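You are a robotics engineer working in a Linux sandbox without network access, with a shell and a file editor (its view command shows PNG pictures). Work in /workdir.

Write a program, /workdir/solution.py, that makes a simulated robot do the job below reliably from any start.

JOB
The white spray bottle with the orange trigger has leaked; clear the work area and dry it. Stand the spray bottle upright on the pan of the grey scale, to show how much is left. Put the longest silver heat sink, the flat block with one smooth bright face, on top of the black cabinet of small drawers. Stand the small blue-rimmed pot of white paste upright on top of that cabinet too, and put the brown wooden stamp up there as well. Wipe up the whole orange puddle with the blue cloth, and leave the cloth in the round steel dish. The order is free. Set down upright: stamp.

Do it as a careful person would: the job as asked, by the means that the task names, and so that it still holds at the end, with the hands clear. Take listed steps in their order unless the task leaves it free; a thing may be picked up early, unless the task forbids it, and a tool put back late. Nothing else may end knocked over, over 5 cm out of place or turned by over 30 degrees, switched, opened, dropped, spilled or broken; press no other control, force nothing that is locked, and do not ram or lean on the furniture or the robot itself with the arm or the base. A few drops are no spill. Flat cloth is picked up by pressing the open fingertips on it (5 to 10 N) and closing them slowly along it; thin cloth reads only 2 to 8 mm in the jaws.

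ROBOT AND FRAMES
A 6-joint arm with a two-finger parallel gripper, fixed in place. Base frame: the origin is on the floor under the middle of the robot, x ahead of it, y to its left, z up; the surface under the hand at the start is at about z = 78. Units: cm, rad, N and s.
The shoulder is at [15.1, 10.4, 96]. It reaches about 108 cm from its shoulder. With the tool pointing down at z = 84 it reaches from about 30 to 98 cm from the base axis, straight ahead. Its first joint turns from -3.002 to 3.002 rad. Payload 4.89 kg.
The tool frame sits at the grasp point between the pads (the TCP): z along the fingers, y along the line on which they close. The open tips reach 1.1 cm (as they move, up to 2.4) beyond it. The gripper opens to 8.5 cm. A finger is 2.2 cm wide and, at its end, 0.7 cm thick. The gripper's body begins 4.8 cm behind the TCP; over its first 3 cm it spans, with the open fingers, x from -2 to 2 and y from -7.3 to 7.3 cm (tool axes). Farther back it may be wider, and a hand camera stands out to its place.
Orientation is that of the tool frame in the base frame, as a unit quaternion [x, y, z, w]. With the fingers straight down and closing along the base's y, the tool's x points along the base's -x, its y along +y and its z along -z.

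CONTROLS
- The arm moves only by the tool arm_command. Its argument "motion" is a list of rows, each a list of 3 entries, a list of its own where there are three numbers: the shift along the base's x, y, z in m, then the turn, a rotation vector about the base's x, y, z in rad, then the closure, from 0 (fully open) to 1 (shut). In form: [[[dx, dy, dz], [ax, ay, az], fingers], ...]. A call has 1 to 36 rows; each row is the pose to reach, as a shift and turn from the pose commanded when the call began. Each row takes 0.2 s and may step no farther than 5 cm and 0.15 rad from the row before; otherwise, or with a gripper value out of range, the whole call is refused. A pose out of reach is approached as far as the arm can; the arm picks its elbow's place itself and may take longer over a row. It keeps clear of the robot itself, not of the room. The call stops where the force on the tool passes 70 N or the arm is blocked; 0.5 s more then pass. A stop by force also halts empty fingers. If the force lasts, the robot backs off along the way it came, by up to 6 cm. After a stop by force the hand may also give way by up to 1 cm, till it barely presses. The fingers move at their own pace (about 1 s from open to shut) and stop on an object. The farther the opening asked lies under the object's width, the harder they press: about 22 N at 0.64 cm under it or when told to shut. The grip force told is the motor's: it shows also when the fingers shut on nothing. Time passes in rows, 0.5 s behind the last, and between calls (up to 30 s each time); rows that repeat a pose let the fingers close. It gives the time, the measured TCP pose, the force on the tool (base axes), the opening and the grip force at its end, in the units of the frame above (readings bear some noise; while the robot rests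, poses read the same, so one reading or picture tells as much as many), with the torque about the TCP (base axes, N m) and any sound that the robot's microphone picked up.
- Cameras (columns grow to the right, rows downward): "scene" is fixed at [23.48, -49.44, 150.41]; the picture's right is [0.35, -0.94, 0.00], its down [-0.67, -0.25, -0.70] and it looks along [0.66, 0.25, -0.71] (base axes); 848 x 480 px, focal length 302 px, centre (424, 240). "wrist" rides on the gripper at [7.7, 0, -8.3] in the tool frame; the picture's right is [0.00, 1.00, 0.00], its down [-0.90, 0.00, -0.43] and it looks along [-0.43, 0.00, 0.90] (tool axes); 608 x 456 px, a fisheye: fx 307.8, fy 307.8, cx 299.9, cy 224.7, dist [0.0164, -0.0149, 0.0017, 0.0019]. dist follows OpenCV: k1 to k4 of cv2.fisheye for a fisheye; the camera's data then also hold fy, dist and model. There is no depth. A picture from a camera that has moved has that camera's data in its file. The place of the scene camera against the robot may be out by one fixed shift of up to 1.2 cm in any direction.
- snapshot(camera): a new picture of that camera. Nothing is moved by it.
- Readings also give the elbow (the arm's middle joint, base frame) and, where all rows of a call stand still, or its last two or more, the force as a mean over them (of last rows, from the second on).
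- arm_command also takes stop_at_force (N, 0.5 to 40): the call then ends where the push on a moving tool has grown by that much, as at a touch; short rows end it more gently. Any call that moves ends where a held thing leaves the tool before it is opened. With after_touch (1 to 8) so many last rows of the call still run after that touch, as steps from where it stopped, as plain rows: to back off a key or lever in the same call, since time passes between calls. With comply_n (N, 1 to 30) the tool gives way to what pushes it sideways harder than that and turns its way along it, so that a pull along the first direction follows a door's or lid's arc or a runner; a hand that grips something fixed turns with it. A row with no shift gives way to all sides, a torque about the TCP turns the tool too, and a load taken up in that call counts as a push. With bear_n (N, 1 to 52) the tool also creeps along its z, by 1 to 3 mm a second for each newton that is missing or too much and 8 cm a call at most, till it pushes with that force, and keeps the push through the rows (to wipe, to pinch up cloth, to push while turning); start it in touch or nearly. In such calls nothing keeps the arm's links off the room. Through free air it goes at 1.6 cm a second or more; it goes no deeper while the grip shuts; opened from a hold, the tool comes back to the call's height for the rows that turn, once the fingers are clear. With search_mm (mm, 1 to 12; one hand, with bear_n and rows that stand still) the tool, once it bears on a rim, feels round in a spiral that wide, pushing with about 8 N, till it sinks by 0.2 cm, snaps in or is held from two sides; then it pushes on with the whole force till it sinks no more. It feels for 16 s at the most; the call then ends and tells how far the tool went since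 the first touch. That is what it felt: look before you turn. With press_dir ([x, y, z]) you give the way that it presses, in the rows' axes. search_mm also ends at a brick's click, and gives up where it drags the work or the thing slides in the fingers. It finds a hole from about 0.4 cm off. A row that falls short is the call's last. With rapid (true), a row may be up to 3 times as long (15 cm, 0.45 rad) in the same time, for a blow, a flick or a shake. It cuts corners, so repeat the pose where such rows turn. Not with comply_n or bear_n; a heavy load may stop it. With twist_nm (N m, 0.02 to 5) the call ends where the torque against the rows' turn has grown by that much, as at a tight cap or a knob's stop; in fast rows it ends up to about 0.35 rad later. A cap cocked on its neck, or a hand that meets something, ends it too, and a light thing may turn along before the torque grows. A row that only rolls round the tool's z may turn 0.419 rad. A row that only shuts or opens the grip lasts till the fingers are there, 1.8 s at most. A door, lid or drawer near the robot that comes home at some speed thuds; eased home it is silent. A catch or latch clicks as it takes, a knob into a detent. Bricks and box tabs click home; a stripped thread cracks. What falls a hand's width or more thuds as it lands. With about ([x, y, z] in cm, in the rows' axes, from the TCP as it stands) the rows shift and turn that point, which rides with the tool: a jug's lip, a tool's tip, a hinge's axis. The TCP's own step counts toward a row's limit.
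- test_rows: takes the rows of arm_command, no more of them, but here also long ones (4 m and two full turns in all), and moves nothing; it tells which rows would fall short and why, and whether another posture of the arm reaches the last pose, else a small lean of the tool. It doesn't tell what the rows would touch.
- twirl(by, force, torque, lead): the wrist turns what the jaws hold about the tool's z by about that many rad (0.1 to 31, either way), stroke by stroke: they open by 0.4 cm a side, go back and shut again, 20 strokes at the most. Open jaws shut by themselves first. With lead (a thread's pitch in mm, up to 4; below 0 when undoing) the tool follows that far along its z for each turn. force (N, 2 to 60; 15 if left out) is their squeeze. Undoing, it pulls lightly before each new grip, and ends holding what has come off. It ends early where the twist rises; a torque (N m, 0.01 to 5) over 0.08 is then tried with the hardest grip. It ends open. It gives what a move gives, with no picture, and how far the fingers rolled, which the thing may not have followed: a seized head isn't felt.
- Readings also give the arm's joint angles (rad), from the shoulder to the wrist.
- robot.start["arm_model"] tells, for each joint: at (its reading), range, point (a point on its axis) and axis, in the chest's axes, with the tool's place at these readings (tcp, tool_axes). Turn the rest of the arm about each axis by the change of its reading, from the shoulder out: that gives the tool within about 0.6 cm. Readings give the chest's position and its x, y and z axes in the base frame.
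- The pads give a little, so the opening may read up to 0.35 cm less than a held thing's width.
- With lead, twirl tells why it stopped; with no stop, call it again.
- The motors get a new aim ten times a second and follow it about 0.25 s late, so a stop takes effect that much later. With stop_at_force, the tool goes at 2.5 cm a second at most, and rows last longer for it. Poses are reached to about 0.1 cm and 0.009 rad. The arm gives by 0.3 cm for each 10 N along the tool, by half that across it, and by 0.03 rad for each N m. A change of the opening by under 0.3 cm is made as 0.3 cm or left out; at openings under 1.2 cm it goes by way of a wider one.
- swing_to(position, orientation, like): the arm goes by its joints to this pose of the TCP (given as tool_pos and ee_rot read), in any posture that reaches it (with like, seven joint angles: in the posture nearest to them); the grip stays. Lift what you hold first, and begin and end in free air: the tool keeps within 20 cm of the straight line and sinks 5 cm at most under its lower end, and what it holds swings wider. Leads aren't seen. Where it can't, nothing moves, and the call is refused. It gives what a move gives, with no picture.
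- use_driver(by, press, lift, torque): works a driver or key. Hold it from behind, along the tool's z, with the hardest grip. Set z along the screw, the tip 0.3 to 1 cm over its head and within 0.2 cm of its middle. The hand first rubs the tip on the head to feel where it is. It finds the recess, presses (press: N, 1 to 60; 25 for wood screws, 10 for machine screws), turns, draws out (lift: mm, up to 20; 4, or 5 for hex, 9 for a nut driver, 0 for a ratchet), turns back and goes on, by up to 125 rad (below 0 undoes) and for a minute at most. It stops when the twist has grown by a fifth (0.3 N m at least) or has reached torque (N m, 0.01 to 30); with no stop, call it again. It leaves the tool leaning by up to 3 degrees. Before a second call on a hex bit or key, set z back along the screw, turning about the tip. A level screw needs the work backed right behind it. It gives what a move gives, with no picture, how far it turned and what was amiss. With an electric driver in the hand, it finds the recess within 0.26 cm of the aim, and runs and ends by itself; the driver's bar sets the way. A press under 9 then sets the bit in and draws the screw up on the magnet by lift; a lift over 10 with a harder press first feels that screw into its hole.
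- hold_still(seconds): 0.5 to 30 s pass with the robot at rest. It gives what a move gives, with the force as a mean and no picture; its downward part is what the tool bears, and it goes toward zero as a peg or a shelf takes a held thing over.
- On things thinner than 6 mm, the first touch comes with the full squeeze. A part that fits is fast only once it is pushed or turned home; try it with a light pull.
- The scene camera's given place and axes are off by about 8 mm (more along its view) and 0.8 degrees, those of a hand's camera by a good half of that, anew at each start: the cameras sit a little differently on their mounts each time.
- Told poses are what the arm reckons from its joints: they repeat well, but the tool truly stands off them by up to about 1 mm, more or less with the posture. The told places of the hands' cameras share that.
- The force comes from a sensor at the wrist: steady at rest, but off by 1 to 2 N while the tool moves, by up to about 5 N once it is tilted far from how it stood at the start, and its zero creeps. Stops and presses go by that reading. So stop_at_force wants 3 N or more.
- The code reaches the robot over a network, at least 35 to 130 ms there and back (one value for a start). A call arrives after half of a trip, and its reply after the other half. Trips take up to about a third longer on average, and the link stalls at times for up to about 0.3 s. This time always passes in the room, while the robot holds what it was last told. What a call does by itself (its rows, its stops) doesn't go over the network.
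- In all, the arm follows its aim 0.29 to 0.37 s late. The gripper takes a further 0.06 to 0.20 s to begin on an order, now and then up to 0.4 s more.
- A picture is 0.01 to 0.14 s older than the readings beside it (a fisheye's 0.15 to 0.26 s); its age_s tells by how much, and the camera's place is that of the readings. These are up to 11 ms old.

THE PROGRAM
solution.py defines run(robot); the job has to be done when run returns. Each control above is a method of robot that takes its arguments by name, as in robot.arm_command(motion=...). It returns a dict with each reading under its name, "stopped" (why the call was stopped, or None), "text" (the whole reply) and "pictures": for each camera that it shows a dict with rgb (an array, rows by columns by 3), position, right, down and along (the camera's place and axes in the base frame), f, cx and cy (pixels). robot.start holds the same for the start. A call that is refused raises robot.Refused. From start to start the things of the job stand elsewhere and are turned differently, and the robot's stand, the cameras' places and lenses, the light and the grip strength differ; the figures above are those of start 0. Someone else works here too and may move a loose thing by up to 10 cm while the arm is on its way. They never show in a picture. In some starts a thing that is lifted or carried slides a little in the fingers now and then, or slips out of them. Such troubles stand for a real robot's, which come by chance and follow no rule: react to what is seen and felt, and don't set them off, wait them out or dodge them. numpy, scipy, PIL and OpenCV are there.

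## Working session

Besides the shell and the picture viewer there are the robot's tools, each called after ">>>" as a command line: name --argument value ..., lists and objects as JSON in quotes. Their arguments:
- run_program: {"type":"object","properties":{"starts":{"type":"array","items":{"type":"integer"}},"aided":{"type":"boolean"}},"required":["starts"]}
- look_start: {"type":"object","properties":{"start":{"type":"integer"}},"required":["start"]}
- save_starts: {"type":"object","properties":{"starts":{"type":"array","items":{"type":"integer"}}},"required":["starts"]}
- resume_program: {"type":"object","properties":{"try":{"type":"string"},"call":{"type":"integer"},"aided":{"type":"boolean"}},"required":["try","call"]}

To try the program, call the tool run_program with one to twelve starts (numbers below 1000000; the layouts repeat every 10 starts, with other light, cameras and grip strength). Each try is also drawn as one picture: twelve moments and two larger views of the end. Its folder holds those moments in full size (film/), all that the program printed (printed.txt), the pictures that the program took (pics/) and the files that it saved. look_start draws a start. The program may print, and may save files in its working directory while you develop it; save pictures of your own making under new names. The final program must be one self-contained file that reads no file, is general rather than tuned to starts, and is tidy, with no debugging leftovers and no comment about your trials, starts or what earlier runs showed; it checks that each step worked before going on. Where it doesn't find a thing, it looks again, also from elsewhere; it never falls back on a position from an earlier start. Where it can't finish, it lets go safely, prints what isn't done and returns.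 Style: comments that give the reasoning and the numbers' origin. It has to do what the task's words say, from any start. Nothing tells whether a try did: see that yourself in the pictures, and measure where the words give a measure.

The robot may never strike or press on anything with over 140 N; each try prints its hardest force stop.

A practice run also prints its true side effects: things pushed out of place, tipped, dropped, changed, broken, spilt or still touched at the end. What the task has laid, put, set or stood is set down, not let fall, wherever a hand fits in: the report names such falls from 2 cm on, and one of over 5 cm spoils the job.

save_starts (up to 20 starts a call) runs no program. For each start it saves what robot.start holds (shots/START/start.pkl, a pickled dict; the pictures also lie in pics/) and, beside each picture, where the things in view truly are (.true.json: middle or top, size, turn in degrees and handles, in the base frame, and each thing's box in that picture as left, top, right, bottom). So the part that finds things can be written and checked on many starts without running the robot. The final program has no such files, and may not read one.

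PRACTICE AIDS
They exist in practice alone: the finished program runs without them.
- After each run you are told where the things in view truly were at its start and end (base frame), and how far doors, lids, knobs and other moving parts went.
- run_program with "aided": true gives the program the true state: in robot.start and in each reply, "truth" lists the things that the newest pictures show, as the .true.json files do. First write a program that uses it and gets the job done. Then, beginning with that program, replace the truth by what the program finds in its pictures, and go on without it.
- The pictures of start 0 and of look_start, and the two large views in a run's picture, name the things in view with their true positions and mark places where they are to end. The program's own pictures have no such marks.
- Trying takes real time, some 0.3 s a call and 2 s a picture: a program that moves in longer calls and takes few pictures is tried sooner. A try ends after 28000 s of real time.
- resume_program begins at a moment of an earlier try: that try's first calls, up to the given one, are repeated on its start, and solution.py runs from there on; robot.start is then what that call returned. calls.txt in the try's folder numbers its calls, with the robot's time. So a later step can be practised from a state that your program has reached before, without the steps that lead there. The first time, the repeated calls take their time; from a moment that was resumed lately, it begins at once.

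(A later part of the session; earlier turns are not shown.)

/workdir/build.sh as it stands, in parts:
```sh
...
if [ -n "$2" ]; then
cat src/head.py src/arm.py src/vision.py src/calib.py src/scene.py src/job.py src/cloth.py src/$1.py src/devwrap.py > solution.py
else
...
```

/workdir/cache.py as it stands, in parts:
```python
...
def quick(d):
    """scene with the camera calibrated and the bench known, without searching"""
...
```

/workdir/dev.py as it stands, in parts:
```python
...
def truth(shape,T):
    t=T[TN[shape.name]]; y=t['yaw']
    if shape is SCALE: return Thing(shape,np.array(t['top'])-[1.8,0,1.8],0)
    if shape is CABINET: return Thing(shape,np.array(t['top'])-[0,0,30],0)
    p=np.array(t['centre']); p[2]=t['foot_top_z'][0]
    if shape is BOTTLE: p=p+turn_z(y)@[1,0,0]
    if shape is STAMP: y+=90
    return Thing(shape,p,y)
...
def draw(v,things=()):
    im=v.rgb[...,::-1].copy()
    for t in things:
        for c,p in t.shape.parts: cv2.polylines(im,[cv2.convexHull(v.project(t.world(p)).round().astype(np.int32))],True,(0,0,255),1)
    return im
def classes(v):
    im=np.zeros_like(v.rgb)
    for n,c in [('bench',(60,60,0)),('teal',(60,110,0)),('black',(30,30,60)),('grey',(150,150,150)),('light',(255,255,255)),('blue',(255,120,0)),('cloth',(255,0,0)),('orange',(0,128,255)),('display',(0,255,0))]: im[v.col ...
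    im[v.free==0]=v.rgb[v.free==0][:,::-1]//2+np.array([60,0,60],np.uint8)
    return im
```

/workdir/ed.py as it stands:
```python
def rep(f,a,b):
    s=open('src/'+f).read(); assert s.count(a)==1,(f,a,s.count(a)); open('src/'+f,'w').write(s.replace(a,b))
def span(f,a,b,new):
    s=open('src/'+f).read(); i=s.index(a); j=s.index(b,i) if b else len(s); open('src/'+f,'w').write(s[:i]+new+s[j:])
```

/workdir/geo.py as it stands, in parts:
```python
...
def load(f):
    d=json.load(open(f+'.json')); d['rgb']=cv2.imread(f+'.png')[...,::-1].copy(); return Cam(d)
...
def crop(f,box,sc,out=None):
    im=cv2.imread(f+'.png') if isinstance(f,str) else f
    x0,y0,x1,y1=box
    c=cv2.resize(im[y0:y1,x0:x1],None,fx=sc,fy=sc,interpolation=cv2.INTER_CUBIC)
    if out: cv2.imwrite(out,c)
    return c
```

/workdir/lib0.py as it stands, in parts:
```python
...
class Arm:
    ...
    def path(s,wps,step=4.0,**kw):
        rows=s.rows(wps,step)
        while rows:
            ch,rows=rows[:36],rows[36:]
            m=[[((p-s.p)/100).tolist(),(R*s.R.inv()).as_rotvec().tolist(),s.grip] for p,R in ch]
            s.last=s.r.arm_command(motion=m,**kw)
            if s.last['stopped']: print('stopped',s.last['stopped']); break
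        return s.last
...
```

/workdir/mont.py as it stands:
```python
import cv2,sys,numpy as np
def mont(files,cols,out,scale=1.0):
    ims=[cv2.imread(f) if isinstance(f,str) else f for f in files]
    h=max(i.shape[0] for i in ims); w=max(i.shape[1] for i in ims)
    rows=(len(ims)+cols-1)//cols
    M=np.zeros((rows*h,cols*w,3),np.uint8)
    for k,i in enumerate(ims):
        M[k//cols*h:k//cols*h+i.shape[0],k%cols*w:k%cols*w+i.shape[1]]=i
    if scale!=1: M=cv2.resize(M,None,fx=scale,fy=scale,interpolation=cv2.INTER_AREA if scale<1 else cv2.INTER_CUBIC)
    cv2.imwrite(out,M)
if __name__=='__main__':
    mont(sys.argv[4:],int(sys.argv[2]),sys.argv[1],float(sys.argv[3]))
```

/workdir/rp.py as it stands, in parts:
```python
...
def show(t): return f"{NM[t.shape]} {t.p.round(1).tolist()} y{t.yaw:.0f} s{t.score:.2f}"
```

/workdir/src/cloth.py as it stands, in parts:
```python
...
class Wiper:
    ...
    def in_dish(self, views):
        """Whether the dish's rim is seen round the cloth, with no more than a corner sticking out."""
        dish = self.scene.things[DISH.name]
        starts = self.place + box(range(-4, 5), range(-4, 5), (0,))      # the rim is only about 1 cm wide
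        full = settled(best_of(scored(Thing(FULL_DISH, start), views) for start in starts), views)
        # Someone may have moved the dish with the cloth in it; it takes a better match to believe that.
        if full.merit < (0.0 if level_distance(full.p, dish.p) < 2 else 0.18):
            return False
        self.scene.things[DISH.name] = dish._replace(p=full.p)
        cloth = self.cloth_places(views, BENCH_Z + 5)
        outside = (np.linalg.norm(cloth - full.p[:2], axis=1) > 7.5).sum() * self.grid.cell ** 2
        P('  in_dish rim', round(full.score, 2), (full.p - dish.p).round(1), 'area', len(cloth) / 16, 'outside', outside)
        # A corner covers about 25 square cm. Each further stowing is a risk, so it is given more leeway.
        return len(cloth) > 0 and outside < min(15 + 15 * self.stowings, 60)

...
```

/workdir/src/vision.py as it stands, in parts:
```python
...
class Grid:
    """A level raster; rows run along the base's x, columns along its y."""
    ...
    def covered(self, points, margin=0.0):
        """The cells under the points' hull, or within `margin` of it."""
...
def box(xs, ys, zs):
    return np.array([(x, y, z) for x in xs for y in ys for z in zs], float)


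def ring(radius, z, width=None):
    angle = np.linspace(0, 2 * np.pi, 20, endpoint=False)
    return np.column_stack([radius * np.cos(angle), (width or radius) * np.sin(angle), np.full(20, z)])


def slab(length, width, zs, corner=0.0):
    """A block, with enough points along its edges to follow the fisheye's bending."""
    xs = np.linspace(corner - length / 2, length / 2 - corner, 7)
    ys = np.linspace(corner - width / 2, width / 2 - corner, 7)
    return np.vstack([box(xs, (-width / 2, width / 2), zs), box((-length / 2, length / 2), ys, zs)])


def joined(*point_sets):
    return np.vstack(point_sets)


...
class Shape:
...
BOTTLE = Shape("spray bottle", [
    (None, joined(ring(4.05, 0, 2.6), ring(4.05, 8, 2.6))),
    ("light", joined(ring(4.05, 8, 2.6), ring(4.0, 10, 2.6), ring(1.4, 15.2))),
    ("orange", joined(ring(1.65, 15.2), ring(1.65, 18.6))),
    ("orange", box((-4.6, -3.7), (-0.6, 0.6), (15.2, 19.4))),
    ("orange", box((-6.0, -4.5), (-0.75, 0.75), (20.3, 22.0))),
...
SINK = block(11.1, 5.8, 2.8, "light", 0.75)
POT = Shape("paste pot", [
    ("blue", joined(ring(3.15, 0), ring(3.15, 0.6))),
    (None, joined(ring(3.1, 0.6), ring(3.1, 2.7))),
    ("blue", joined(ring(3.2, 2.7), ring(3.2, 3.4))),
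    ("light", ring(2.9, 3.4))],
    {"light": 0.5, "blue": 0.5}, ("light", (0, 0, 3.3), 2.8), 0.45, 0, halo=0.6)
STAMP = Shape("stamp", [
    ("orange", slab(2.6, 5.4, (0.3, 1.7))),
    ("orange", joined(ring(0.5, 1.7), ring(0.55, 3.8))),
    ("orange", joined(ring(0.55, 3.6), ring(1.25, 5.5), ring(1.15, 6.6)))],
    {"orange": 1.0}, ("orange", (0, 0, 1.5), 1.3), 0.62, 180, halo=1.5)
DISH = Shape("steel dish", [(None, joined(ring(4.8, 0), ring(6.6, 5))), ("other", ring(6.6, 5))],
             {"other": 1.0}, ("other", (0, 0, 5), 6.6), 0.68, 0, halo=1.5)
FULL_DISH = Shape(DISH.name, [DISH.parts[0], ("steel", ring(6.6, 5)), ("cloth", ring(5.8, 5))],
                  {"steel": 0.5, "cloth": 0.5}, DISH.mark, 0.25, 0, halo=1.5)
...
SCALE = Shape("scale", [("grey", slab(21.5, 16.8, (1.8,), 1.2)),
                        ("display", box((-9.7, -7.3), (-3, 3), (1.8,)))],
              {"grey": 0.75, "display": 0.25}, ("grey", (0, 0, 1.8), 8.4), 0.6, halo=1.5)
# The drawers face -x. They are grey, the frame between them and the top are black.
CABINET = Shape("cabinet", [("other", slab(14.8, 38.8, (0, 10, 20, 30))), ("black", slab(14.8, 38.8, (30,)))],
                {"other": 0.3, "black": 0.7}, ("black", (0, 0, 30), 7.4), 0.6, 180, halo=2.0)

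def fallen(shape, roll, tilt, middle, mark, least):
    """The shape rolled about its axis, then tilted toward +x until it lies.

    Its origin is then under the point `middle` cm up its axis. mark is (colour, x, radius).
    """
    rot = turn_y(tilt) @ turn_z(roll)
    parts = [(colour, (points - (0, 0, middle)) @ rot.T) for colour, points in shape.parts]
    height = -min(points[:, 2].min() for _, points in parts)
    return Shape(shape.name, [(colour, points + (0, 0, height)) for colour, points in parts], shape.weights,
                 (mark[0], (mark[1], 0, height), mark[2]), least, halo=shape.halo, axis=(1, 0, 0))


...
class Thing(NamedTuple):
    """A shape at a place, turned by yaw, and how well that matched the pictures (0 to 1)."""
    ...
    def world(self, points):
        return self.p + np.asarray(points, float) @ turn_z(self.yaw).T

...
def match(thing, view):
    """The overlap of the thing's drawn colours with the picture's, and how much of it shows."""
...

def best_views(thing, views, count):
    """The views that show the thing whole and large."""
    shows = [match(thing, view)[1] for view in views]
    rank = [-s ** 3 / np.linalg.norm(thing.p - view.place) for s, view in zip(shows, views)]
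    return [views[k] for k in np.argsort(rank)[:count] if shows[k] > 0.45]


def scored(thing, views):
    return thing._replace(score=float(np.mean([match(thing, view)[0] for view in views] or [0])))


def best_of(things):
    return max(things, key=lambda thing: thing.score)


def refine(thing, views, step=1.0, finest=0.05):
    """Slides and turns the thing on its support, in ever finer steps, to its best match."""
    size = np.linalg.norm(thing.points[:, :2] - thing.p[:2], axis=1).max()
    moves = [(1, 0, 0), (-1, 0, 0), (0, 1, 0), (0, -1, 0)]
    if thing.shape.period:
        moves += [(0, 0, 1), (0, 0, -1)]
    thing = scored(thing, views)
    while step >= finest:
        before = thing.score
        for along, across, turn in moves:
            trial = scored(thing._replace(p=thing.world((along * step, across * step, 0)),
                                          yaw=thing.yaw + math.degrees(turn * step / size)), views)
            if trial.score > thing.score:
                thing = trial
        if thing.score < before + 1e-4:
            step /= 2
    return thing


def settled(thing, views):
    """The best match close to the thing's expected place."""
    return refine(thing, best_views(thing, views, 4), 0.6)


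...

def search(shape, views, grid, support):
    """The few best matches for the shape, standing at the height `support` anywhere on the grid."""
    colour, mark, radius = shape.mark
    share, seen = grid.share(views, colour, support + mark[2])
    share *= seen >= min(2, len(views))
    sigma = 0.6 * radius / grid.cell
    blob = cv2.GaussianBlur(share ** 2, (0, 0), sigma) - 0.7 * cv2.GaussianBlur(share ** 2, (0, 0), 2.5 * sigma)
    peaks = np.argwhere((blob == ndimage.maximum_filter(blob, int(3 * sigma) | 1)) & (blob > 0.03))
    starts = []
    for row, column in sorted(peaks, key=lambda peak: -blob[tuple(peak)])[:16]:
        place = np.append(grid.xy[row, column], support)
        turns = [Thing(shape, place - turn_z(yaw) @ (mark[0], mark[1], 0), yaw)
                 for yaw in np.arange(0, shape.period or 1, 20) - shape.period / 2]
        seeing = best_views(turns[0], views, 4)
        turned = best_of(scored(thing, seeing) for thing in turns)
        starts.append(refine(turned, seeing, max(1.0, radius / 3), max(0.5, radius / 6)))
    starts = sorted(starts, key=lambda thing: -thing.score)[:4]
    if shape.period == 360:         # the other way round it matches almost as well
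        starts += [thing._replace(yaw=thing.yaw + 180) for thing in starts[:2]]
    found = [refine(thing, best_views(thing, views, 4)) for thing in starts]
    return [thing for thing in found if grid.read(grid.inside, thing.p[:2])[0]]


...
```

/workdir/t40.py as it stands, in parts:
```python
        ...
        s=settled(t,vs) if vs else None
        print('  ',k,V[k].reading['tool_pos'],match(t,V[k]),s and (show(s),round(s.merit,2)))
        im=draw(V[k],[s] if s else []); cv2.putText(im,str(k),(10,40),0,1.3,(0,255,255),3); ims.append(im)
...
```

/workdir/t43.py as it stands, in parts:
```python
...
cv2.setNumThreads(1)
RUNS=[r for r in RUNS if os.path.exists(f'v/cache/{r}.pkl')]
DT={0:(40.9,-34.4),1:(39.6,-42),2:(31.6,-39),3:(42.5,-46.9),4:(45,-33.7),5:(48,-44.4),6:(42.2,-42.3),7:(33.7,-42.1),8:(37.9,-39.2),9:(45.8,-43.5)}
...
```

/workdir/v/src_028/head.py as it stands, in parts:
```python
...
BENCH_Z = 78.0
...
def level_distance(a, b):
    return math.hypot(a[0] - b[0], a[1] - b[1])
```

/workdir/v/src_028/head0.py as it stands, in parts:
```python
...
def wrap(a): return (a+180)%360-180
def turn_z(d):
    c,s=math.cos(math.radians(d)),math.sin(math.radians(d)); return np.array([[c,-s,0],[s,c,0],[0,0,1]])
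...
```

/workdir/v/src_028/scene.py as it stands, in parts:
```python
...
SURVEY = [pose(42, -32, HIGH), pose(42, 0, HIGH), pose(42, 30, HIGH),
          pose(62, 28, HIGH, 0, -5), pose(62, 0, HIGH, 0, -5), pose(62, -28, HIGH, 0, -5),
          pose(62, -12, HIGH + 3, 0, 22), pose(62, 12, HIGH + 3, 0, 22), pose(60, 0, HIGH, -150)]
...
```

```bash
cd /workdir && cat > e34.py <<'EOF'
from ed import *
span('vision.py','DISH = Shape("steel dish"','FULL_DISH =','''# The dish's inside mirrors the room; only its 0.6 cm rim is bright from every side.
DISH = Shape("steel dish", [(None, joined(ring(4.8, 0), ring(6.6, 5))), ("light", ring(6.6, 5)), ("other", ring(6, 5))],
             {"light": 0.6, "other": 0.4}, ("light", (0, 0, 5), 6.3), 0.57, 0, halo=1.5)
''')
span('vision.py','def search(shape','    starts = sorted(starts','''def mark_places(shape, views, grid, support):
    """The places (x, y) where the colour of the shape's mark stands out in the mark's size, the clearest first."""
    colour, mark, radius = shape.mark
    share, seen = grid.share(views, colour, support + mark[2])
    share = share ** 2 * (seen >= min(2, len(views)))
    sigma = 0.6 * radius / grid.cell
    if shape is DISH:       # its mark is a ring
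        count = round(radius / grid.cell) + 4
        beyond = np.hypot(*np.mgrid[-count:count + 1, -count:count + 1]) * grid.cell - radius
        rim, border = abs(beyond) < 0.5, abs(beyond - 1.5) < 0.5
        blob = ndimage.correlate(share, rim / rim.sum() - border / border.sum(), mode="constant")
    else:
        blob = cv2.GaussianBlur(share, (0, 0), sigma) - 0.7 * cv2.GaussianBlur(share, (0, 0), 2.5 * sigma)
    peaks = (blob == ndimage.maximum_filter(blob, int(3 * sigma) | 1)) & (blob > 0.03)
    return grid.xy[peaks][np.argsort(-blob[peaks], kind="stable")]


def search(shape, views, grid, support):
    """The few best matches for the shape, standing at the height `support` anywhere on the grid."""
    _, mark, radius = shape.mark
    starts = []
    for place in mark_places(shape, views, grid, support)[:16]:
        turns = [Thing(shape, np.append(place, support) - turn_z(yaw) @ (mark[0], mark[1], 0), yaw)
                 for yaw in np.arange(0, shape.period or 1, 20) - shape.period / 2]
        seeing = best_views(turns[0], views, 4)
        turned = best_of(scored(thing, seeing) for thing in turns)
        starts.append(refine(turned, seeing, max(1.0, radius / 3), max(0.5, radius / 6)))
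''')
EOF
python3 e34.py; cat > t44.py <<'EOF'
from cache import *
cv2.setNumThreads(1)
RUNS=[r for r in RUNS if os.path.exists(f'v/cache/{r}.pkl')]
TR={}
for s in range(10):
    T={}
    for q in (s,s+10,140+s if s>1 else 150+s):
        for c in ('scene','wrist'): T.update({t['name']:t for t in json.load(open(f'/workdir/shots/{q}/pics/000_{c}.true.json'))['things']})
    TR[s]=T
SH=[globals()[n] for n in sys.argv[2:]] or (CABINET,SCALE,DISH,BOTTLE,SINK,POT,STAMP)
R={m:[] for m in SH}; S=[]
for d in RUNS[int(sys.argv[1])::2]:
    sc,V=quick(d); vs=V[:9]; T=TR[int(d[-1])]
    order=[CABINET,SCALE,DISH,BOTTLE,SINK,POT,STAMP]
    for sh in SH:
        tr=truth(sh,T) if TN[sh.name] in T else sc.things[sh.name]
        g=Grid(sc.bench,0.5)
        for o in order[:order.index(sh)]: g.inside&=~g.covered((truth(o,T) if o is DISH else sc.things[o.name]).points)
        mp=mark_places(sh,vs,g,BENCH_Z); dd=np.linalg.norm(mp-tr.world(sh.mark[1])[:2],axis=1); rank=dd.argmin()
        f=search(sh,vs,g,BENCH_Z); t=[x for x in f if level_distance(x.p,tr.p)<1.5]; o=[x for x in f if level_distance(x.p,tr.p)>4]
        t=best_of(t) if t else None
        R[sh].append((t.score if t else 0, best_of(o).score if o else 0, level_distance(t.p,tr.p) if t else 9, rank, dd.min(), (t.score if t else 0)-(best_of(o).score if o else 0)))
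        if not t or R[sh][-1][-1]<0.08 or t.merit<0.05: print(d,NM[sh],'WEAK',tr.p[:2],[(x.p[:2].round(1).tolist(),round(x.score,2)) for x in f])
        if sh is DISH and sc.log:
            for k,r in enumerate(V.L['views']):
                if r['tag'].startswith('stow'):
                    v=V[k]; v.free&=1-cv2.dilate(v.colour["cloth"], np.ones((11, 11), np.uint8))
                    f=sorted(search(DISH,[v],g,BENCH_Z),key=lambda x:-x.score); s=settled(tr,[v])
                    o=[x for x in f if level_distance(x.p,tr.p)>12]
                    S.append((s.score,o[0].score if o else 0))
                    if s.score<0.65 or not f or level_distance(f[0].p,tr.p)>1: print(d,k,'stow',round(s.score,2),round(match(s,v)[1],2),[(x.p[:2].round(1).tolist(),round(x.score,2)) for x in f],tr.p[:2])
for m in SH:
    a=np.array(R[m]); print(NM[m],m.least,'true',np.percentile(a[:,0],[0,10,50]),'false',np.percentile(a[:,1],[50,90,100]),'err',np.percentile(a[:,2],[50,100]),'rank',np.percentile(a[:,3],[50,90,100]),'d',np.percentile(a[:,4],[50,100]),'margin',a[:,5].min().round(2))
if S: a=np.array(S); print('stow',len(a),np.percentile(a[:,0],[0,10,50]),np.percentile(a[:,1],[50,90,100]))
EOF
export OMP_NUM_THREADS=1; python3 t44.py 0 > v/c0.txt 2>&1 & python3 t44.py 1 > v/c1.txt 2>&1; wait; cat v/c0.txt v/c1.txt
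```

```text
023_start110 CABINET WEAK [94.  7.] [([93.8, 13.3], 0.86), ([60.5, -42.9], 0.64), ([58.8, -44.2], 0.64)]
023_start116 BOTTLE WEAK [ 42.11 -15.16] [([42.3, -14.7], 0.49), ([42.8, -12.6], 0.35)]
024_start130 CABINET WEAK [94.  7.] [([93.6, 9.9], 0.85)]
028_start150 CABINET WEAK [94.  7.] [([93.5, 6.5], 0.67), ([60.1, -42.8], 0.62), ([99.3, 25.2], 0.71)]
CABINET 0.6 true [0.   0.72 0.84] false [0.65 0.7  0.86] err [0.52 9.  ] rank [1. 2. 3.] d [10.07 11.85] margin -0.86
SCALE 0.6 true [0.79 0.82 0.88] false [0.37 0.38 0.39] err [0.15 0.53] rank [1. 1. 1.] d [0.5  1.12] margin 0.41
DISH 0.57 true [0.71 0.72 0.78] false [0.45 0.47 0.47] err [0.15 0.4 ] rank [0. 0. 0.] d [0.22 0.54] margin 0.25
BOTTLE 0.6 true [0.49 0.68 0.8 ] false [0.19 0.34 0.43] err [0.11 0.73] rank [1.  1.2 2. ] d [1.92 2.26] margin 0.31
SINK 0.75 true [0.91 0.92 0.95] false [0.65 0.66 0.68] err [0.1  0.22] rank [0. 1. 1.] d [1.37 2.26] margin 0.25
POT 0.45 true [0.69 0.74 0.77] false [0.16 0.16 0.25] err [0.11 0.49] rank [0. 0. 0.] d [0.19 0.61] margin 0.53
STAMP 0.62 true [0.78 0.8  0.81] false [0.62 0.63 0.64] err [0.14 0.49] rank [1. 1. 1.] d [1.   1.15] margin 0.16
stow 16 [0.79 0.82 0.84] [0.42 0.46 0.47]
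019_start8 CABINET WEAK [89.  7.] [([90.5, 18.9], 0.78), ([89.0, 10.2], 0.83), ([55.3, -44.2], 0.65)]
021_start45 CABINET WEAK [94. -3.] [([93.2, -3.2], 0.77), ([57.0, -47.8], 0.67), ([57.9, -47.5], 0.63), ([56.8, -50.1], 0.7)]
023_start119 CABINET WEAK [94.  2.] [([93.3, 1.7], 0.76), ([93.2, 1.8], 0.77), ([56.7, -48.1], 0.7), ([58.4, -44.7], 0.65)]
023_start119 BOTTLE WEAK [ 46.63 -16.36] [([46.5, -16.2], 0.5), ([43.2, -16.1], 0.41)]
Traceback (most recent call last):
  File "/workdir/t44.py", line 18, in <module>
    for o in order[:order.index(sh)]: g.inside&=~g.covered((truth(o,T) if o is DISH else sc.things[o.name]).points)
                                                                                         ~~~~~~~~~^^^^^^^^
KeyError: 'spray bottle'
```

```bash
cd /workdir && cat > t45.py <<'EOF'
from cache import *
ims=[]
for d,p in (('028_start150',(94,7)),('021_start45',(94,-3)),('028_start147',(84,2))):
    sc,V=quick(d); t=Thing(CABINET,np.array([*p,78.]))
    bv=best_views(t,V[:9],4); print(d,[(v.k,np.round(match(t,v),2)) for v in bv],[np.round(match(t,v),2).tolist() for v in V[:11]],sc.bench.round().tolist())
    for v in (V[4],V[6],V[9]): ims+=[draw(v,[t]),classes(v)]
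for d in ('023_start116','023_start119'):
    sc,V=quick(d); t=best_of(search(BOTTLE,V[:9],Grid(sc.bench,0.5),BENCH_Z)); bv=best_views(t,V[:9],4); print(show(t),[(v.k,np.round(match(t,v),2)) for v in bv],sc.camera.cast,sc.camera.level)
    for v in bv[:3]: ims+=[cv2.resize(crop(v,t.p+(0,0,12),100,[t],cls=c),(456,456)) for c in (0,1)]
mont(ims,6,'v/a.png',0.44)
EOF
python3 t45.py
```

```text
028_start150 [(6, array([0.85, 0.95])), (7, array([0.84, 0.8 ])), (3, array([0.66, 0.51])), (4, array([0.73, 0.48]))] [[0.09, 0.25], [0.09, 0.38], [0.1, 0.28], [0.66, 0.51], [0.73, 0.48], [0.76, 0.47], [0.85, 0.95], [0.84, 0.8], [0.08, 0.13], [0.88, 0.99], [0.88, 0.96]] [[33.0, -45.0], [102.0, -45.0], [102.0, 69.0], [33.0, 69.0]]
021_start45 [(7, array([0.82, 0.94])), (6, array([0.84, 0.92])), (3, array([0.56, 0.53])), (5, array([0.57, 0.49]))] [[0.1, 0.21], [0.09, 0.45], [0.09, 0.22], [0.56, 0.53], [0.61, 0.34], [0.57, 0.49], [0.84, 0.92], [0.82, 0.94], [0.31, 0.22], [0.87, 0.99], [0.87, 0.99]] [[34.0, -54.0], [102.0, -54.0], [102.0, 60.0], [34.0, 60.0]]
028_start147 [(6, array([0.88, 0.99])), (7, array([0.87, 0.97])), (3, array([0.83, 0.84])), (5, array([0.85, 0.76]))] [[0.74, 0.58], [0.87, 0.71], [0.71, 0.54], [0.83, 0.84], [0.87, 0.58], [0.85, 0.76], [0.88, 0.99], [0.87, 0.97], [0.71, 0.39], [0.88, 0.99], [0.88, 0.99]] [[22.0, -50.0], [89.0, -50.0], [90.0, 65.0], [23.0, 66.0]]
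BOTTLE [42.3, -14.7, 78.0] y73 s0.49 [(1, array([0.49, 1.  ])), (0, array([0.51, 1.  ])), (4, array([0.47, 0.99])), (8, array([0.48, 1.  ]))] (np.float32(-0.0022654682), np.float32(-0.0027218517)) 110.601265
BOTTLE [46.5, -16.2, 78.0] y160 s0.50 [(5, array([0.53, 1.  ])), (0, array([0.51, 1.  ])), (1, array([0.48, 1.  ])), (4, array([0.5, 1. ]))] (np.float32(-0.047076896), np.float32(0.023913484)) 113.10092
```

View /workdir/v/a.png

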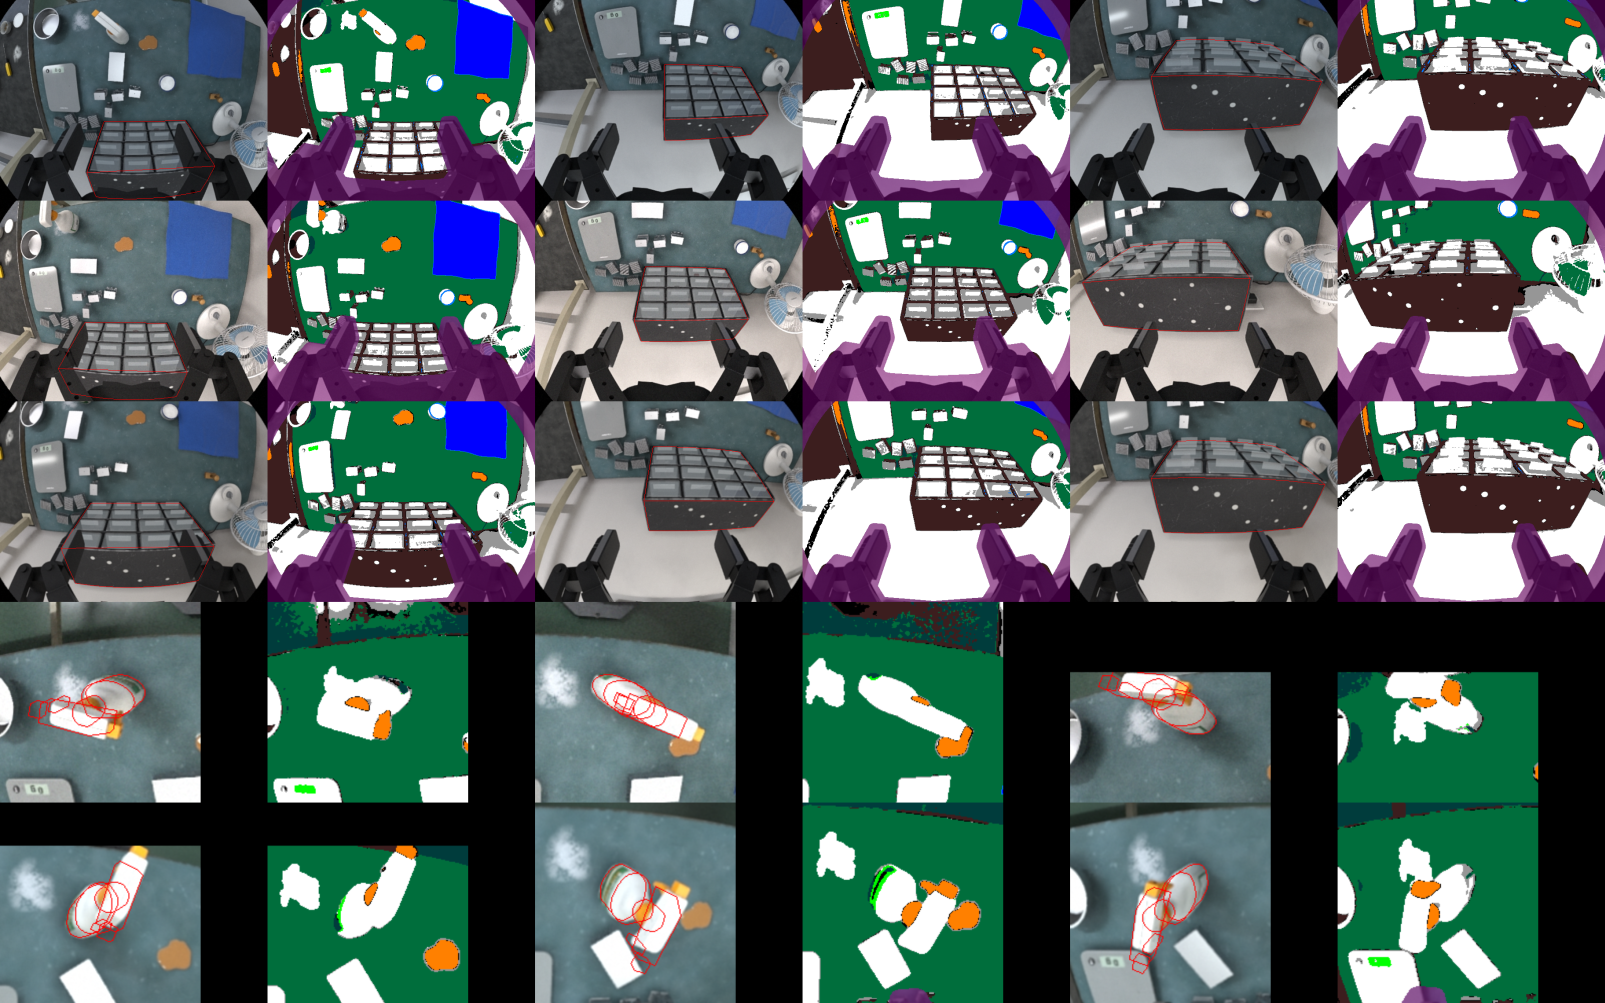

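```bash
cd /workdir && cat > e35.py <<'EOF'
from ed import *
span('vision.py','CABINET = Shape("cabinet"','\n\ndef fallen','''CABINET = Shape("cabinet", [(None, slab(14.8, 38.8, (0, 10, 20, 30))),
                            ("grey", box((-7.4,), np.linspace(-19, 19, 7), (1, 10, 20, 29))),
                            ("black", slab(14.8, 38.8, (30,)))],
                {"grey": 0.35, "black": 0.65}, ("black", (0, 0, 30), 7.4), 0.55, 180, halo=2.0)
''')
span('vision.py','    starts = sorted(starts, key','    return [thing for thing in found if grid','''    found = [refine(thing, best_views(thing, views, 4)) for thing in ranked(starts)[:4]]
    if shape.period == 360:         # the other way round it matches almost as well
        found += [refine(thing._replace(yaw=thing.yaw + 180), best_views(thing, views, 4))
                  for thing in ranked(found)[:2]]
''')
span('vision.py','def best_of(things)','\n\ndef refine','''def ranked(things):
    return sorted(things, key=lambda thing: -thing.score)
''')
rep('vision.py','turned = best_of(scored(thing, seeing) for thing in turns)','turned = ranked(scored(thing, seeing) for thing in turns)[0]')
rep('cloth.py','settled(best_of(scored(Thing(FULL_DISH, start), views) for start in starts), views)','settled(ranked(scored(Thing(FULL_DISH, start), views) for start in starts)[0], views)')
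EOF
python3 e35.py; grep -n best_of src/{vision,scene,job,cloth,main}.py; echo "best_of=lambda t: ranked(t)[0]" >> dev.py
sed -i 's/for o in order\[:order.index(sh)\]: g.inside/for o in [o for o in order[:order.index(sh)] if o.name in sc.things]: g.inside/' t44.py
export OMP_NUM_THREADS=1; python3 t44.py 0 > v/c0.txt 2>&1 & python3 t44.py 1 > v/c1.txt 2>&1; wait; cat v/c0.txt v/c1.txt
```

```text
023_start110 CABINET WEAK [94.  7.] [([93.7, 9.7], 0.75), ([58.7, -39.3], 0.5), ([101.3, -0.5], 0.51), ([58.4, -41.0], 0.53)]
024_start130 CABINET WEAK [94.  7.] [([59.6, -41.0], 0.54), ([93.5, 9.8], 0.76), ([55.3, -42.2], 0.54), ([55.4, -42.6], 0.51)]
CABINET 0.55 true [0.   0.7  0.75] false [0.54 0.58 0.61] err [0.39 9.  ] rank [1. 2. 3.] d [10.07 11.85] margin -0.54
SCALE 0.6 true [0.79 0.82 0.88] false [0.37 0.38 0.39] err [0.15 0.53] rank [1. 1. 1.] d [0.5  1.12] margin 0.41
DISH 0.57 true [0.71 0.72 0.78] false [0.45 0.47 0.47] err [0.15 0.4 ] rank [0. 0. 0.] d [0.22 0.54] margin 0.25
BOTTLE 0.6 true [0.65 0.71 0.8 ] false [0.19 0.34 0.43] err [0.1  0.73] rank [1.  1.2 2. ] d [1.92 2.26] margin 0.31
SINK 0.75 true [0.91 0.92 0.95] false [0.65 0.66 0.68] err [0.1  0.22] rank [0. 1. 1.] d [1.37 2.26] margin 0.25
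POT 0.45 true [0.69 0.74 0.77] false [0.16 0.16 0.25] err [0.11 0.49] rank [0. 0. 0.] d [0.19 0.61] margin 0.53
STAMP 0.62 true [0.78 0.8  0.81] false [0.62 0.63 0.64] err [0.14 0.49] rank [1. 1. 1.] d [1.   1.15] margin 0.16
stow 16 [0.79 0.82 0.84] [0.42 0.46 0.47]
021_start41 CABINET WEAK [94.  2.] [([57.0, -43.8], 0.53), ([55.7, -42.2], 0.53), ([97.9, -3.6], 0.53), ([93.8, -10.4], 0.61)]
021_start45 CABINET WEAK [94. -3.] [([93.2, -3.2], 0.68), ([93.3, -3.2], 0.68), ([95.1, -10.5], 0.66), ([57.1, -45.8], 0.56)]
024_start123 CABINET WEAK [94. -3.] [([95.6, -7.0], 0.68), ([93.3, -2.8], 0.73), ([56.4, -47.2], 0.55)]
027_start133 CABINET WEAK [94. -3.] [([93.4, -3.3], 0.61), ([56.4, -45.8], 0.57), ([93.4, -3.3], 0.62), ([56.0, -46.0], 0.59)]
027_start133 89 stow 0.73 1.0 [([38.2, -45.5], 0.72), ([38.2, -45.5], 0.72)] [ 42.5 -46.9]
027_start135 CABINET WEAK [94. -3.] [([94.0, -2.6], 0.55), ([57.5, -45.8], 0.56), ([93.8, -5.4], 0.72), ([58.0, -46.6], 0.56)]
027_start139 85 stow 0.0 0.0 [([82.4, 37.5], 0.43), ([76.7, -4.9], 0.43), ([44.4, -28.8], 0.38)] [ 45.8 -43.5]
028_start151 CABINET WEAK [94.  2.] [([93.9, 2.0], 0.72), ([94.9, -10.1], 0.65), ([93.9, 2.2], 0.72), ([58.7, -42.6], 0.52)]
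CABINET 0.55 true [0.   0.64 0.72] false [0.56 0.62 0.68] err [0.46 9.  ] rank [1.  2.2 4. ] d [ 5.59 12.04] margin -0.61
SCALE 0.6 true [0.77 0.8  0.84] false [0.37 0.37 0.37] err [0.18 0.34] rank [1. 1. 1.] d [0.5  0.83] margin 0.4
DISH 0.57 true [0.73 0.74 0.76] false [0.45 0.47 0.47] err [0.15 0.38] rank [0. 0. 0.] d [0.17 0.4 ] margin 0.27
BOTTLE 0.6 true [0.72 0.74 0.79] false [0.   0.43 0.44] err [0.12 0.27] rank [0. 1. 1.] d [1.91 2.27] margin 0.35
SINK 0.75 true [0.94 0.95 0.97] false [0.65 0.67 0.71] err [0.08 0.23] rank [0. 0. 1.] d [1.58 2.04] margin 0.24
POT 0.45 true [0.67 0.68 0.74] false [0.16 0.17 0.2 ] err [0.09 0.31] rank [0. 0. 0.] d [0.34 0.64] margin 0.51
STAMP 0.62 true [0.79 0.8  0.81] false [0.61 0.63 0.64] err [0.11 0.33] rank [0. 1. 1.] d [1.   1.29] margin 0.17
stow 16 [0.   0.76 0.81] [0.42 0.47 0.48]
```

```bash
cd /workdir && cat > t46.py <<'EOF'
from cache import *
import dev
cv2.setNumThreads(1)
RUNS=[r for r in RUNS if os.path.exists(f'v/cache/{r}.pkl')]
def mk(w,c='grey',halo=2.0): return replace(CABINET,weights={c:w,'black':1-w},parts=[CABINET.parts[0],(c,CABINET.parts[1][1]),CABINET.parts[2]],halo=halo)
bv0=dev.best_views
def bv1(thing, views, count):
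    shows = [match(thing, view)[1] for view in views]
    rank = [-s ** 3 / np.linalg.norm(thing.p - view.place) for s, view in zip(shows, views)]
    return [views[k] for n,k in enumerate(np.argsort(rank)[:count]) if shows[k] > (0.45 if n<2 else 0.75)]
M={'g6':(mk(.6),bv0),'g6v':(mk(.6),bv1),'g4v':(mk(.4),bv1),'g5v':(mk(.5),bv1)}
R={m:[] for m in M}
for d in RUNS[int(sys.argv[1])::2]:
    sc,V=quick(d); tr=sc.things[CABINET.name]; vs=V[:9]; g=Grid(sc.bench,0.5)
    for m,(sh,bv) in M.items():
        dev.best_views=bv
        f=search(sh,vs,g,BENCH_Z); t=[x for x in f if level_distance(x.p,tr.p)<20]; o=[x for x in f if level_distance(x.p,tr.p)>=20]
        t=best_of(t) if t else None
        c=best_of(search(sh,V[9:11],g,BENCH_Z)+[settled(t,V[9:11])])
        R[m].append((t.score if t else 0, best_of(o).score if o else 0, level_distance(t.p,tr.p) if t else 99, c.score, level_distance(c.p,tr.p), abs(wrap(c.yaw))))
for m in M:
    a=np.array(R[m]); print(m,'true',np.percentile(a[:,0],[0,10,50]),'false',np.percentile(a[:,1],[50,90,100]),'err',np.percentile(a[:,2],[50,90,100]),'close',np.percentile(a[:,3],[0,50]),np.percentile(a[:,4],[50,100]),a[:,5].max().round(1),'margin',(a[:,0]-a[:,1]).min().round(2))
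EOF
export OMP_NUM_THREADS=1; python3 t46.py 0 > v/c0.txt 2>&1 & python3 t46.py 1 > v/c1.txt 2>&1; wait; cat v/c0.txt v/c1.txt
```

```text
g6 true [0.65 0.67 0.72] false [0.47 0.52 0.53] err [0.19 0.32 0.47] close [0.73 0.76] [1.01 1.2 ] 0.3 margin 0.13
g6v true [0.65 0.68 0.73] false [0.48 0.57 0.58] err [0.14 0.34 0.5 ] close [0.73 0.76] [1.03 1.21] 0.3 margin 0.11
g4v true [0.71 0.74 0.77] false [0.51 0.59 0.6 ] err [0.24 0.45 0.69] close [0.78 0.81] [0.55 0.67] 0.3 margin 0.15
g5v true [0.68 0.71 0.75] false [0.5  0.56 0.58] err [0.19 0.39 0.55] close [0.75 0.78] [0.65 0.93] 0.2 margin 0.14
g6 true [0.63 0.65 0.7 ] false [0.52 0.54 0.55] err [0.21 0.36 2.24] close [0.74 0.76] [1.03 1.3 ] 0.3 margin 0.09
g6v true [0.68 0.7  0.72] false [0.56 0.6  0.61] err [0.17 0.31 0.41] close [0.74 0.76] [1.09 1.27] 0.3 margin 0.09
g4v true [0.73 0.75 0.76] false [0.6  0.61 0.61] err [0.24 0.39 0.54] close [0.79 0.8 ] [0.54 0.77] 0.3 margin 0.13
g5v true [0.71 0.72 0.74] false [0.58 0.6  0.61] err [0.19 0.39 0.5 ] close [0.76 0.78] [0.67 1.09] 0.2 margin 0.11
```

```bash
cd /workdir && cat > e36.py <<'EOF'
from ed import *
rep('vision.py','box((-7.4,), np.linspace(-19, 19, 7)','box((-8.0,), np.linspace(-19, 19, 7)')
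rep('vision.py','{"grey": 0.35, "black": 0.65}, ("black", (0, 0, 30), 7.4), 0.55','{"grey": 0.35, "black": 0.65}, ("black", (0, 0, 30), 7.4), 0.62')
span('vision.py','def best_views','\n\ndef scored','''def best_views(thing, views, count):
    """The views that show the thing whole and large; those that show half of it only for lack of two better ones."""
    shows = [match(thing, view)[1] for view in views]
    order = np.argsort([-s ** 3 / np.linalg.norm(thing.p - view.place) for s, view in zip(shows, views)])
    return [views[k] for rank, k in enumerate(order[:count]) if shows[k] > (0.45 if rank < 2 else 0.75)]
''')
EOF
python3 e36.py
sed -i "s/^M=.*/M={'now':(CABINET,bv0)}/; s/tr=sc.things\[CABINET.name\]; vs/tr=sc.things[CABINET.name]; tr=tr._replace(p=np.array([round((tr.p[0]-4)\/5)*5+4,round((tr.p[1]-2)\/5)*5+2,78.])); vs/" t46.py
export OMP_NUM_THREADS=1; (python3 t46.py 0; python3 t44.py 0) > v/c0.txt 2>&1 & (python3 t46.py 1; python3 t44.py 1) > v/c1.txt 2>&1; wait; cat v/c0.txt v/c1.txt
```

```text
now true [0.72 0.75 0.78] false [0.53 0.58 0.62] err [0.38 0.59 0.65] close [0.8  0.82] [0.37 0.58] 0.8 margin 0.14
CABINET 0.62 true [0.72 0.75 0.78] false [0.53 0.58 0.62] err [0.38 0.65] rank [1. 2. 3.] d [10.07 11.85] margin 0.14
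SCALE 0.6 true [0.79 0.82 0.88] false [0.37 0.38 0.38] err [0.15 0.53] rank [1. 1. 1.] d [0.5  1.12] margin 0.41
DISH 0.57 true [0.71 0.72 0.78] false [0.45 0.47 0.47] err [0.15 0.4 ] rank [0. 0. 0.] d [0.22 0.54] margin 0.25
BOTTLE 0.6 true [0.78 0.79 0.8 ] false [0.   0.22 0.43] err [0.08 0.21] rank [1.  1.2 2. ] d [1.92 2.26] margin 0.36
SINK 0.75 true [0.91 0.92 0.95] false [0.65 0.66 0.68] err [0.1  0.22] rank [0. 1. 1.] d [1.37 2.26] margin 0.25
POT 0.45 true [0.69 0.74 0.77] false [0.16 0.17 0.25] err [0.11 0.49] rank [0. 0. 0.] d [0.19 0.61] margin 0.5
STAMP 0.62 true [0.78 0.8  0.81] false [0.62 0.63 0.64] err [0.14 0.49] rank [1. 1. 1.] d [1.   1.15] margin 0.16
stow 16 [0.79 0.82 0.84] [0.42 0.46 0.47]
now true [0.74 0.75 0.77] false [0.61 0.63 0.63] err [0.37 0.64 0.84] close [0.8  0.82] [0.39 0.68] 0.9 margin 0.11
027_start133 89 stow 0.73 1.0 [([38.2, -45.5], 0.72), ([38.2, -45.5], 0.72)] [ 42.5 -46.9]
027_start139 85 stow 0.0 0.0 [([82.4, 37.5], 0.43), ([76.7, -4.9], 0.43), ([44.4, -28.8], 0.38)] [ 45.8 -43.5]
CABINET 0.62 true [0.74 0.75 0.77] false [0.61 0.63 0.63] err [0.37 0.84] rank [1.  2.2 4. ] d [ 5.59 12.04] margin 0.11
SCALE 0.6 true [0.77 0.8  0.84] false [0.37 0.37 0.37] err [0.18 0.34] rank [1. 1. 1.] d [0.5  0.83] margin 0.4
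DISH 0.57 true [0.73 0.74 0.76] false [0.45 0.47 0.47] err [0.15 0.38] rank [0. 0. 0.] d [0.17 0.4 ] margin 0.27
BOTTLE 0.6 true [0.73 0.75 0.79] false [0.   0.22 0.65] err [0.12 0.27] rank [0. 1. 1.] d [1.91 2.27] margin 0.11
SINK 0.75 true [0.94 0.95 0.97] false [0.65 0.67 0.71] err [0.08 0.23] rank [0. 0. 1.] d [1.58 2.04] margin 0.24
POT 0.45 true [0.67 0.68 0.74] false [0.16 0.17 0.24] err [0.09 0.31] rank [0. 0. 0.] d [0.34 0.64] margin 0.51
STAMP 0.62 true [0.79 0.8  0.81] false [0.61 0.63 0.64] err [0.11 0.33] rank [0. 1. 1.] d [1.   1.29] margin 0.17
stow 16 [0.   0.76 0.81] [0.42 0.47 0.48]
```

```bash
cd /workdir && sed -i 's/R\[sh\]\[-1\]\[-1\]<0.08/R[sh][-1][-1]<(0.3 if sh is BOTTLE else 0.08)/' t44.py && OMP_NUM_THREADS=1 python3 t44.py 1 BOTTLE; cat > t47.py <<'EOF'
from cache import *
ims=[]
for d in ('028_start143','028_start145','028_start149','028_start151'):
    sc,V=quick(d)
    ks=[k for k in range(11,len(V)) if np.linalg.norm(V[k].reading['tool_pos']-SURVEY[0].p)<0.6]
    print(d,len(V),ks)
    if not ks: print([(k,V[k].reading['tool_pos'].round().tolist()) for k in range(11,36)])
    for k in ks or [14]:
        for j in (k-1,k+4,k+9,k+12,k+13):
            im=V[j].rgb[...,::-1].copy(); cv2.putText(im,f'{d[-3:]}:{j}',(10,40),0,1.3,(0,255,255),3); ims.append(im)
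mont(ims,5,'v/a.png',0.5)
EOF
python3 t47.py
```

```text
021_start47 BOTTLE WEAK [ 31.63 -18.75] [([31.8, -18.8], 0.76), ([31.5, -19.2], 0.51), ([25.0, 54.2], 0.65), ([31.5, -19.2], 0.51), ([25.0, 54.2], 0.38)]
BOTTLE 0.6 true [0.73 0.75 0.79] false [0.   0.22 0.65] err [0.12 0.27] rank [0. 1. 1.] d [1.91 2.27] margin 0.11
028_start143 68 [15]
028_start145 72 [25]
028_start149 68 [31]
028_start151 59 []
[(11, [33.0, -2.0, 123.0]), (12, [33.0, -22.0, 123.0]), (13, [42.0, -12.0, 123.0]), (14, [42.0, -12.0, 108.0]), (15, [71.0, -36.0, 108.0]), (16, [71.0, -36.0, 110.0]), (17, [73.0, 8.0, 123.0]), (18, [72.0, 25.0, 123.0]), (19, [79.0, 18.0, 123.0]), (20, [79.0, 18.0, 89.0]), (21, [72.0, 25.0, 123.0]), (22, [74.0, 8.0, 123.0]), (23, [72.0, 21.0, 123.0]), (24, [72.0, 21.0, 89.0]), (25, [90.0, -11.0, 119.0]), (26, [65.0, 25.0, 123.0]), (27, [64.0, 40.0, 123.0]), (28, [70.0, 33.0, 123.0]), (29, [70.0, 34.0, 91.0]), (30, [89.0, 15.0, 121.0]), (31, [45.0, -3.0, 123.0]), (32, [45.0, -23.0, 123.0]), (33, [51.0, -10.0, 123.0]), (34, [51.0, -10.0, 89.0]), (35, [90.0, 2.0, 119.0])]
```

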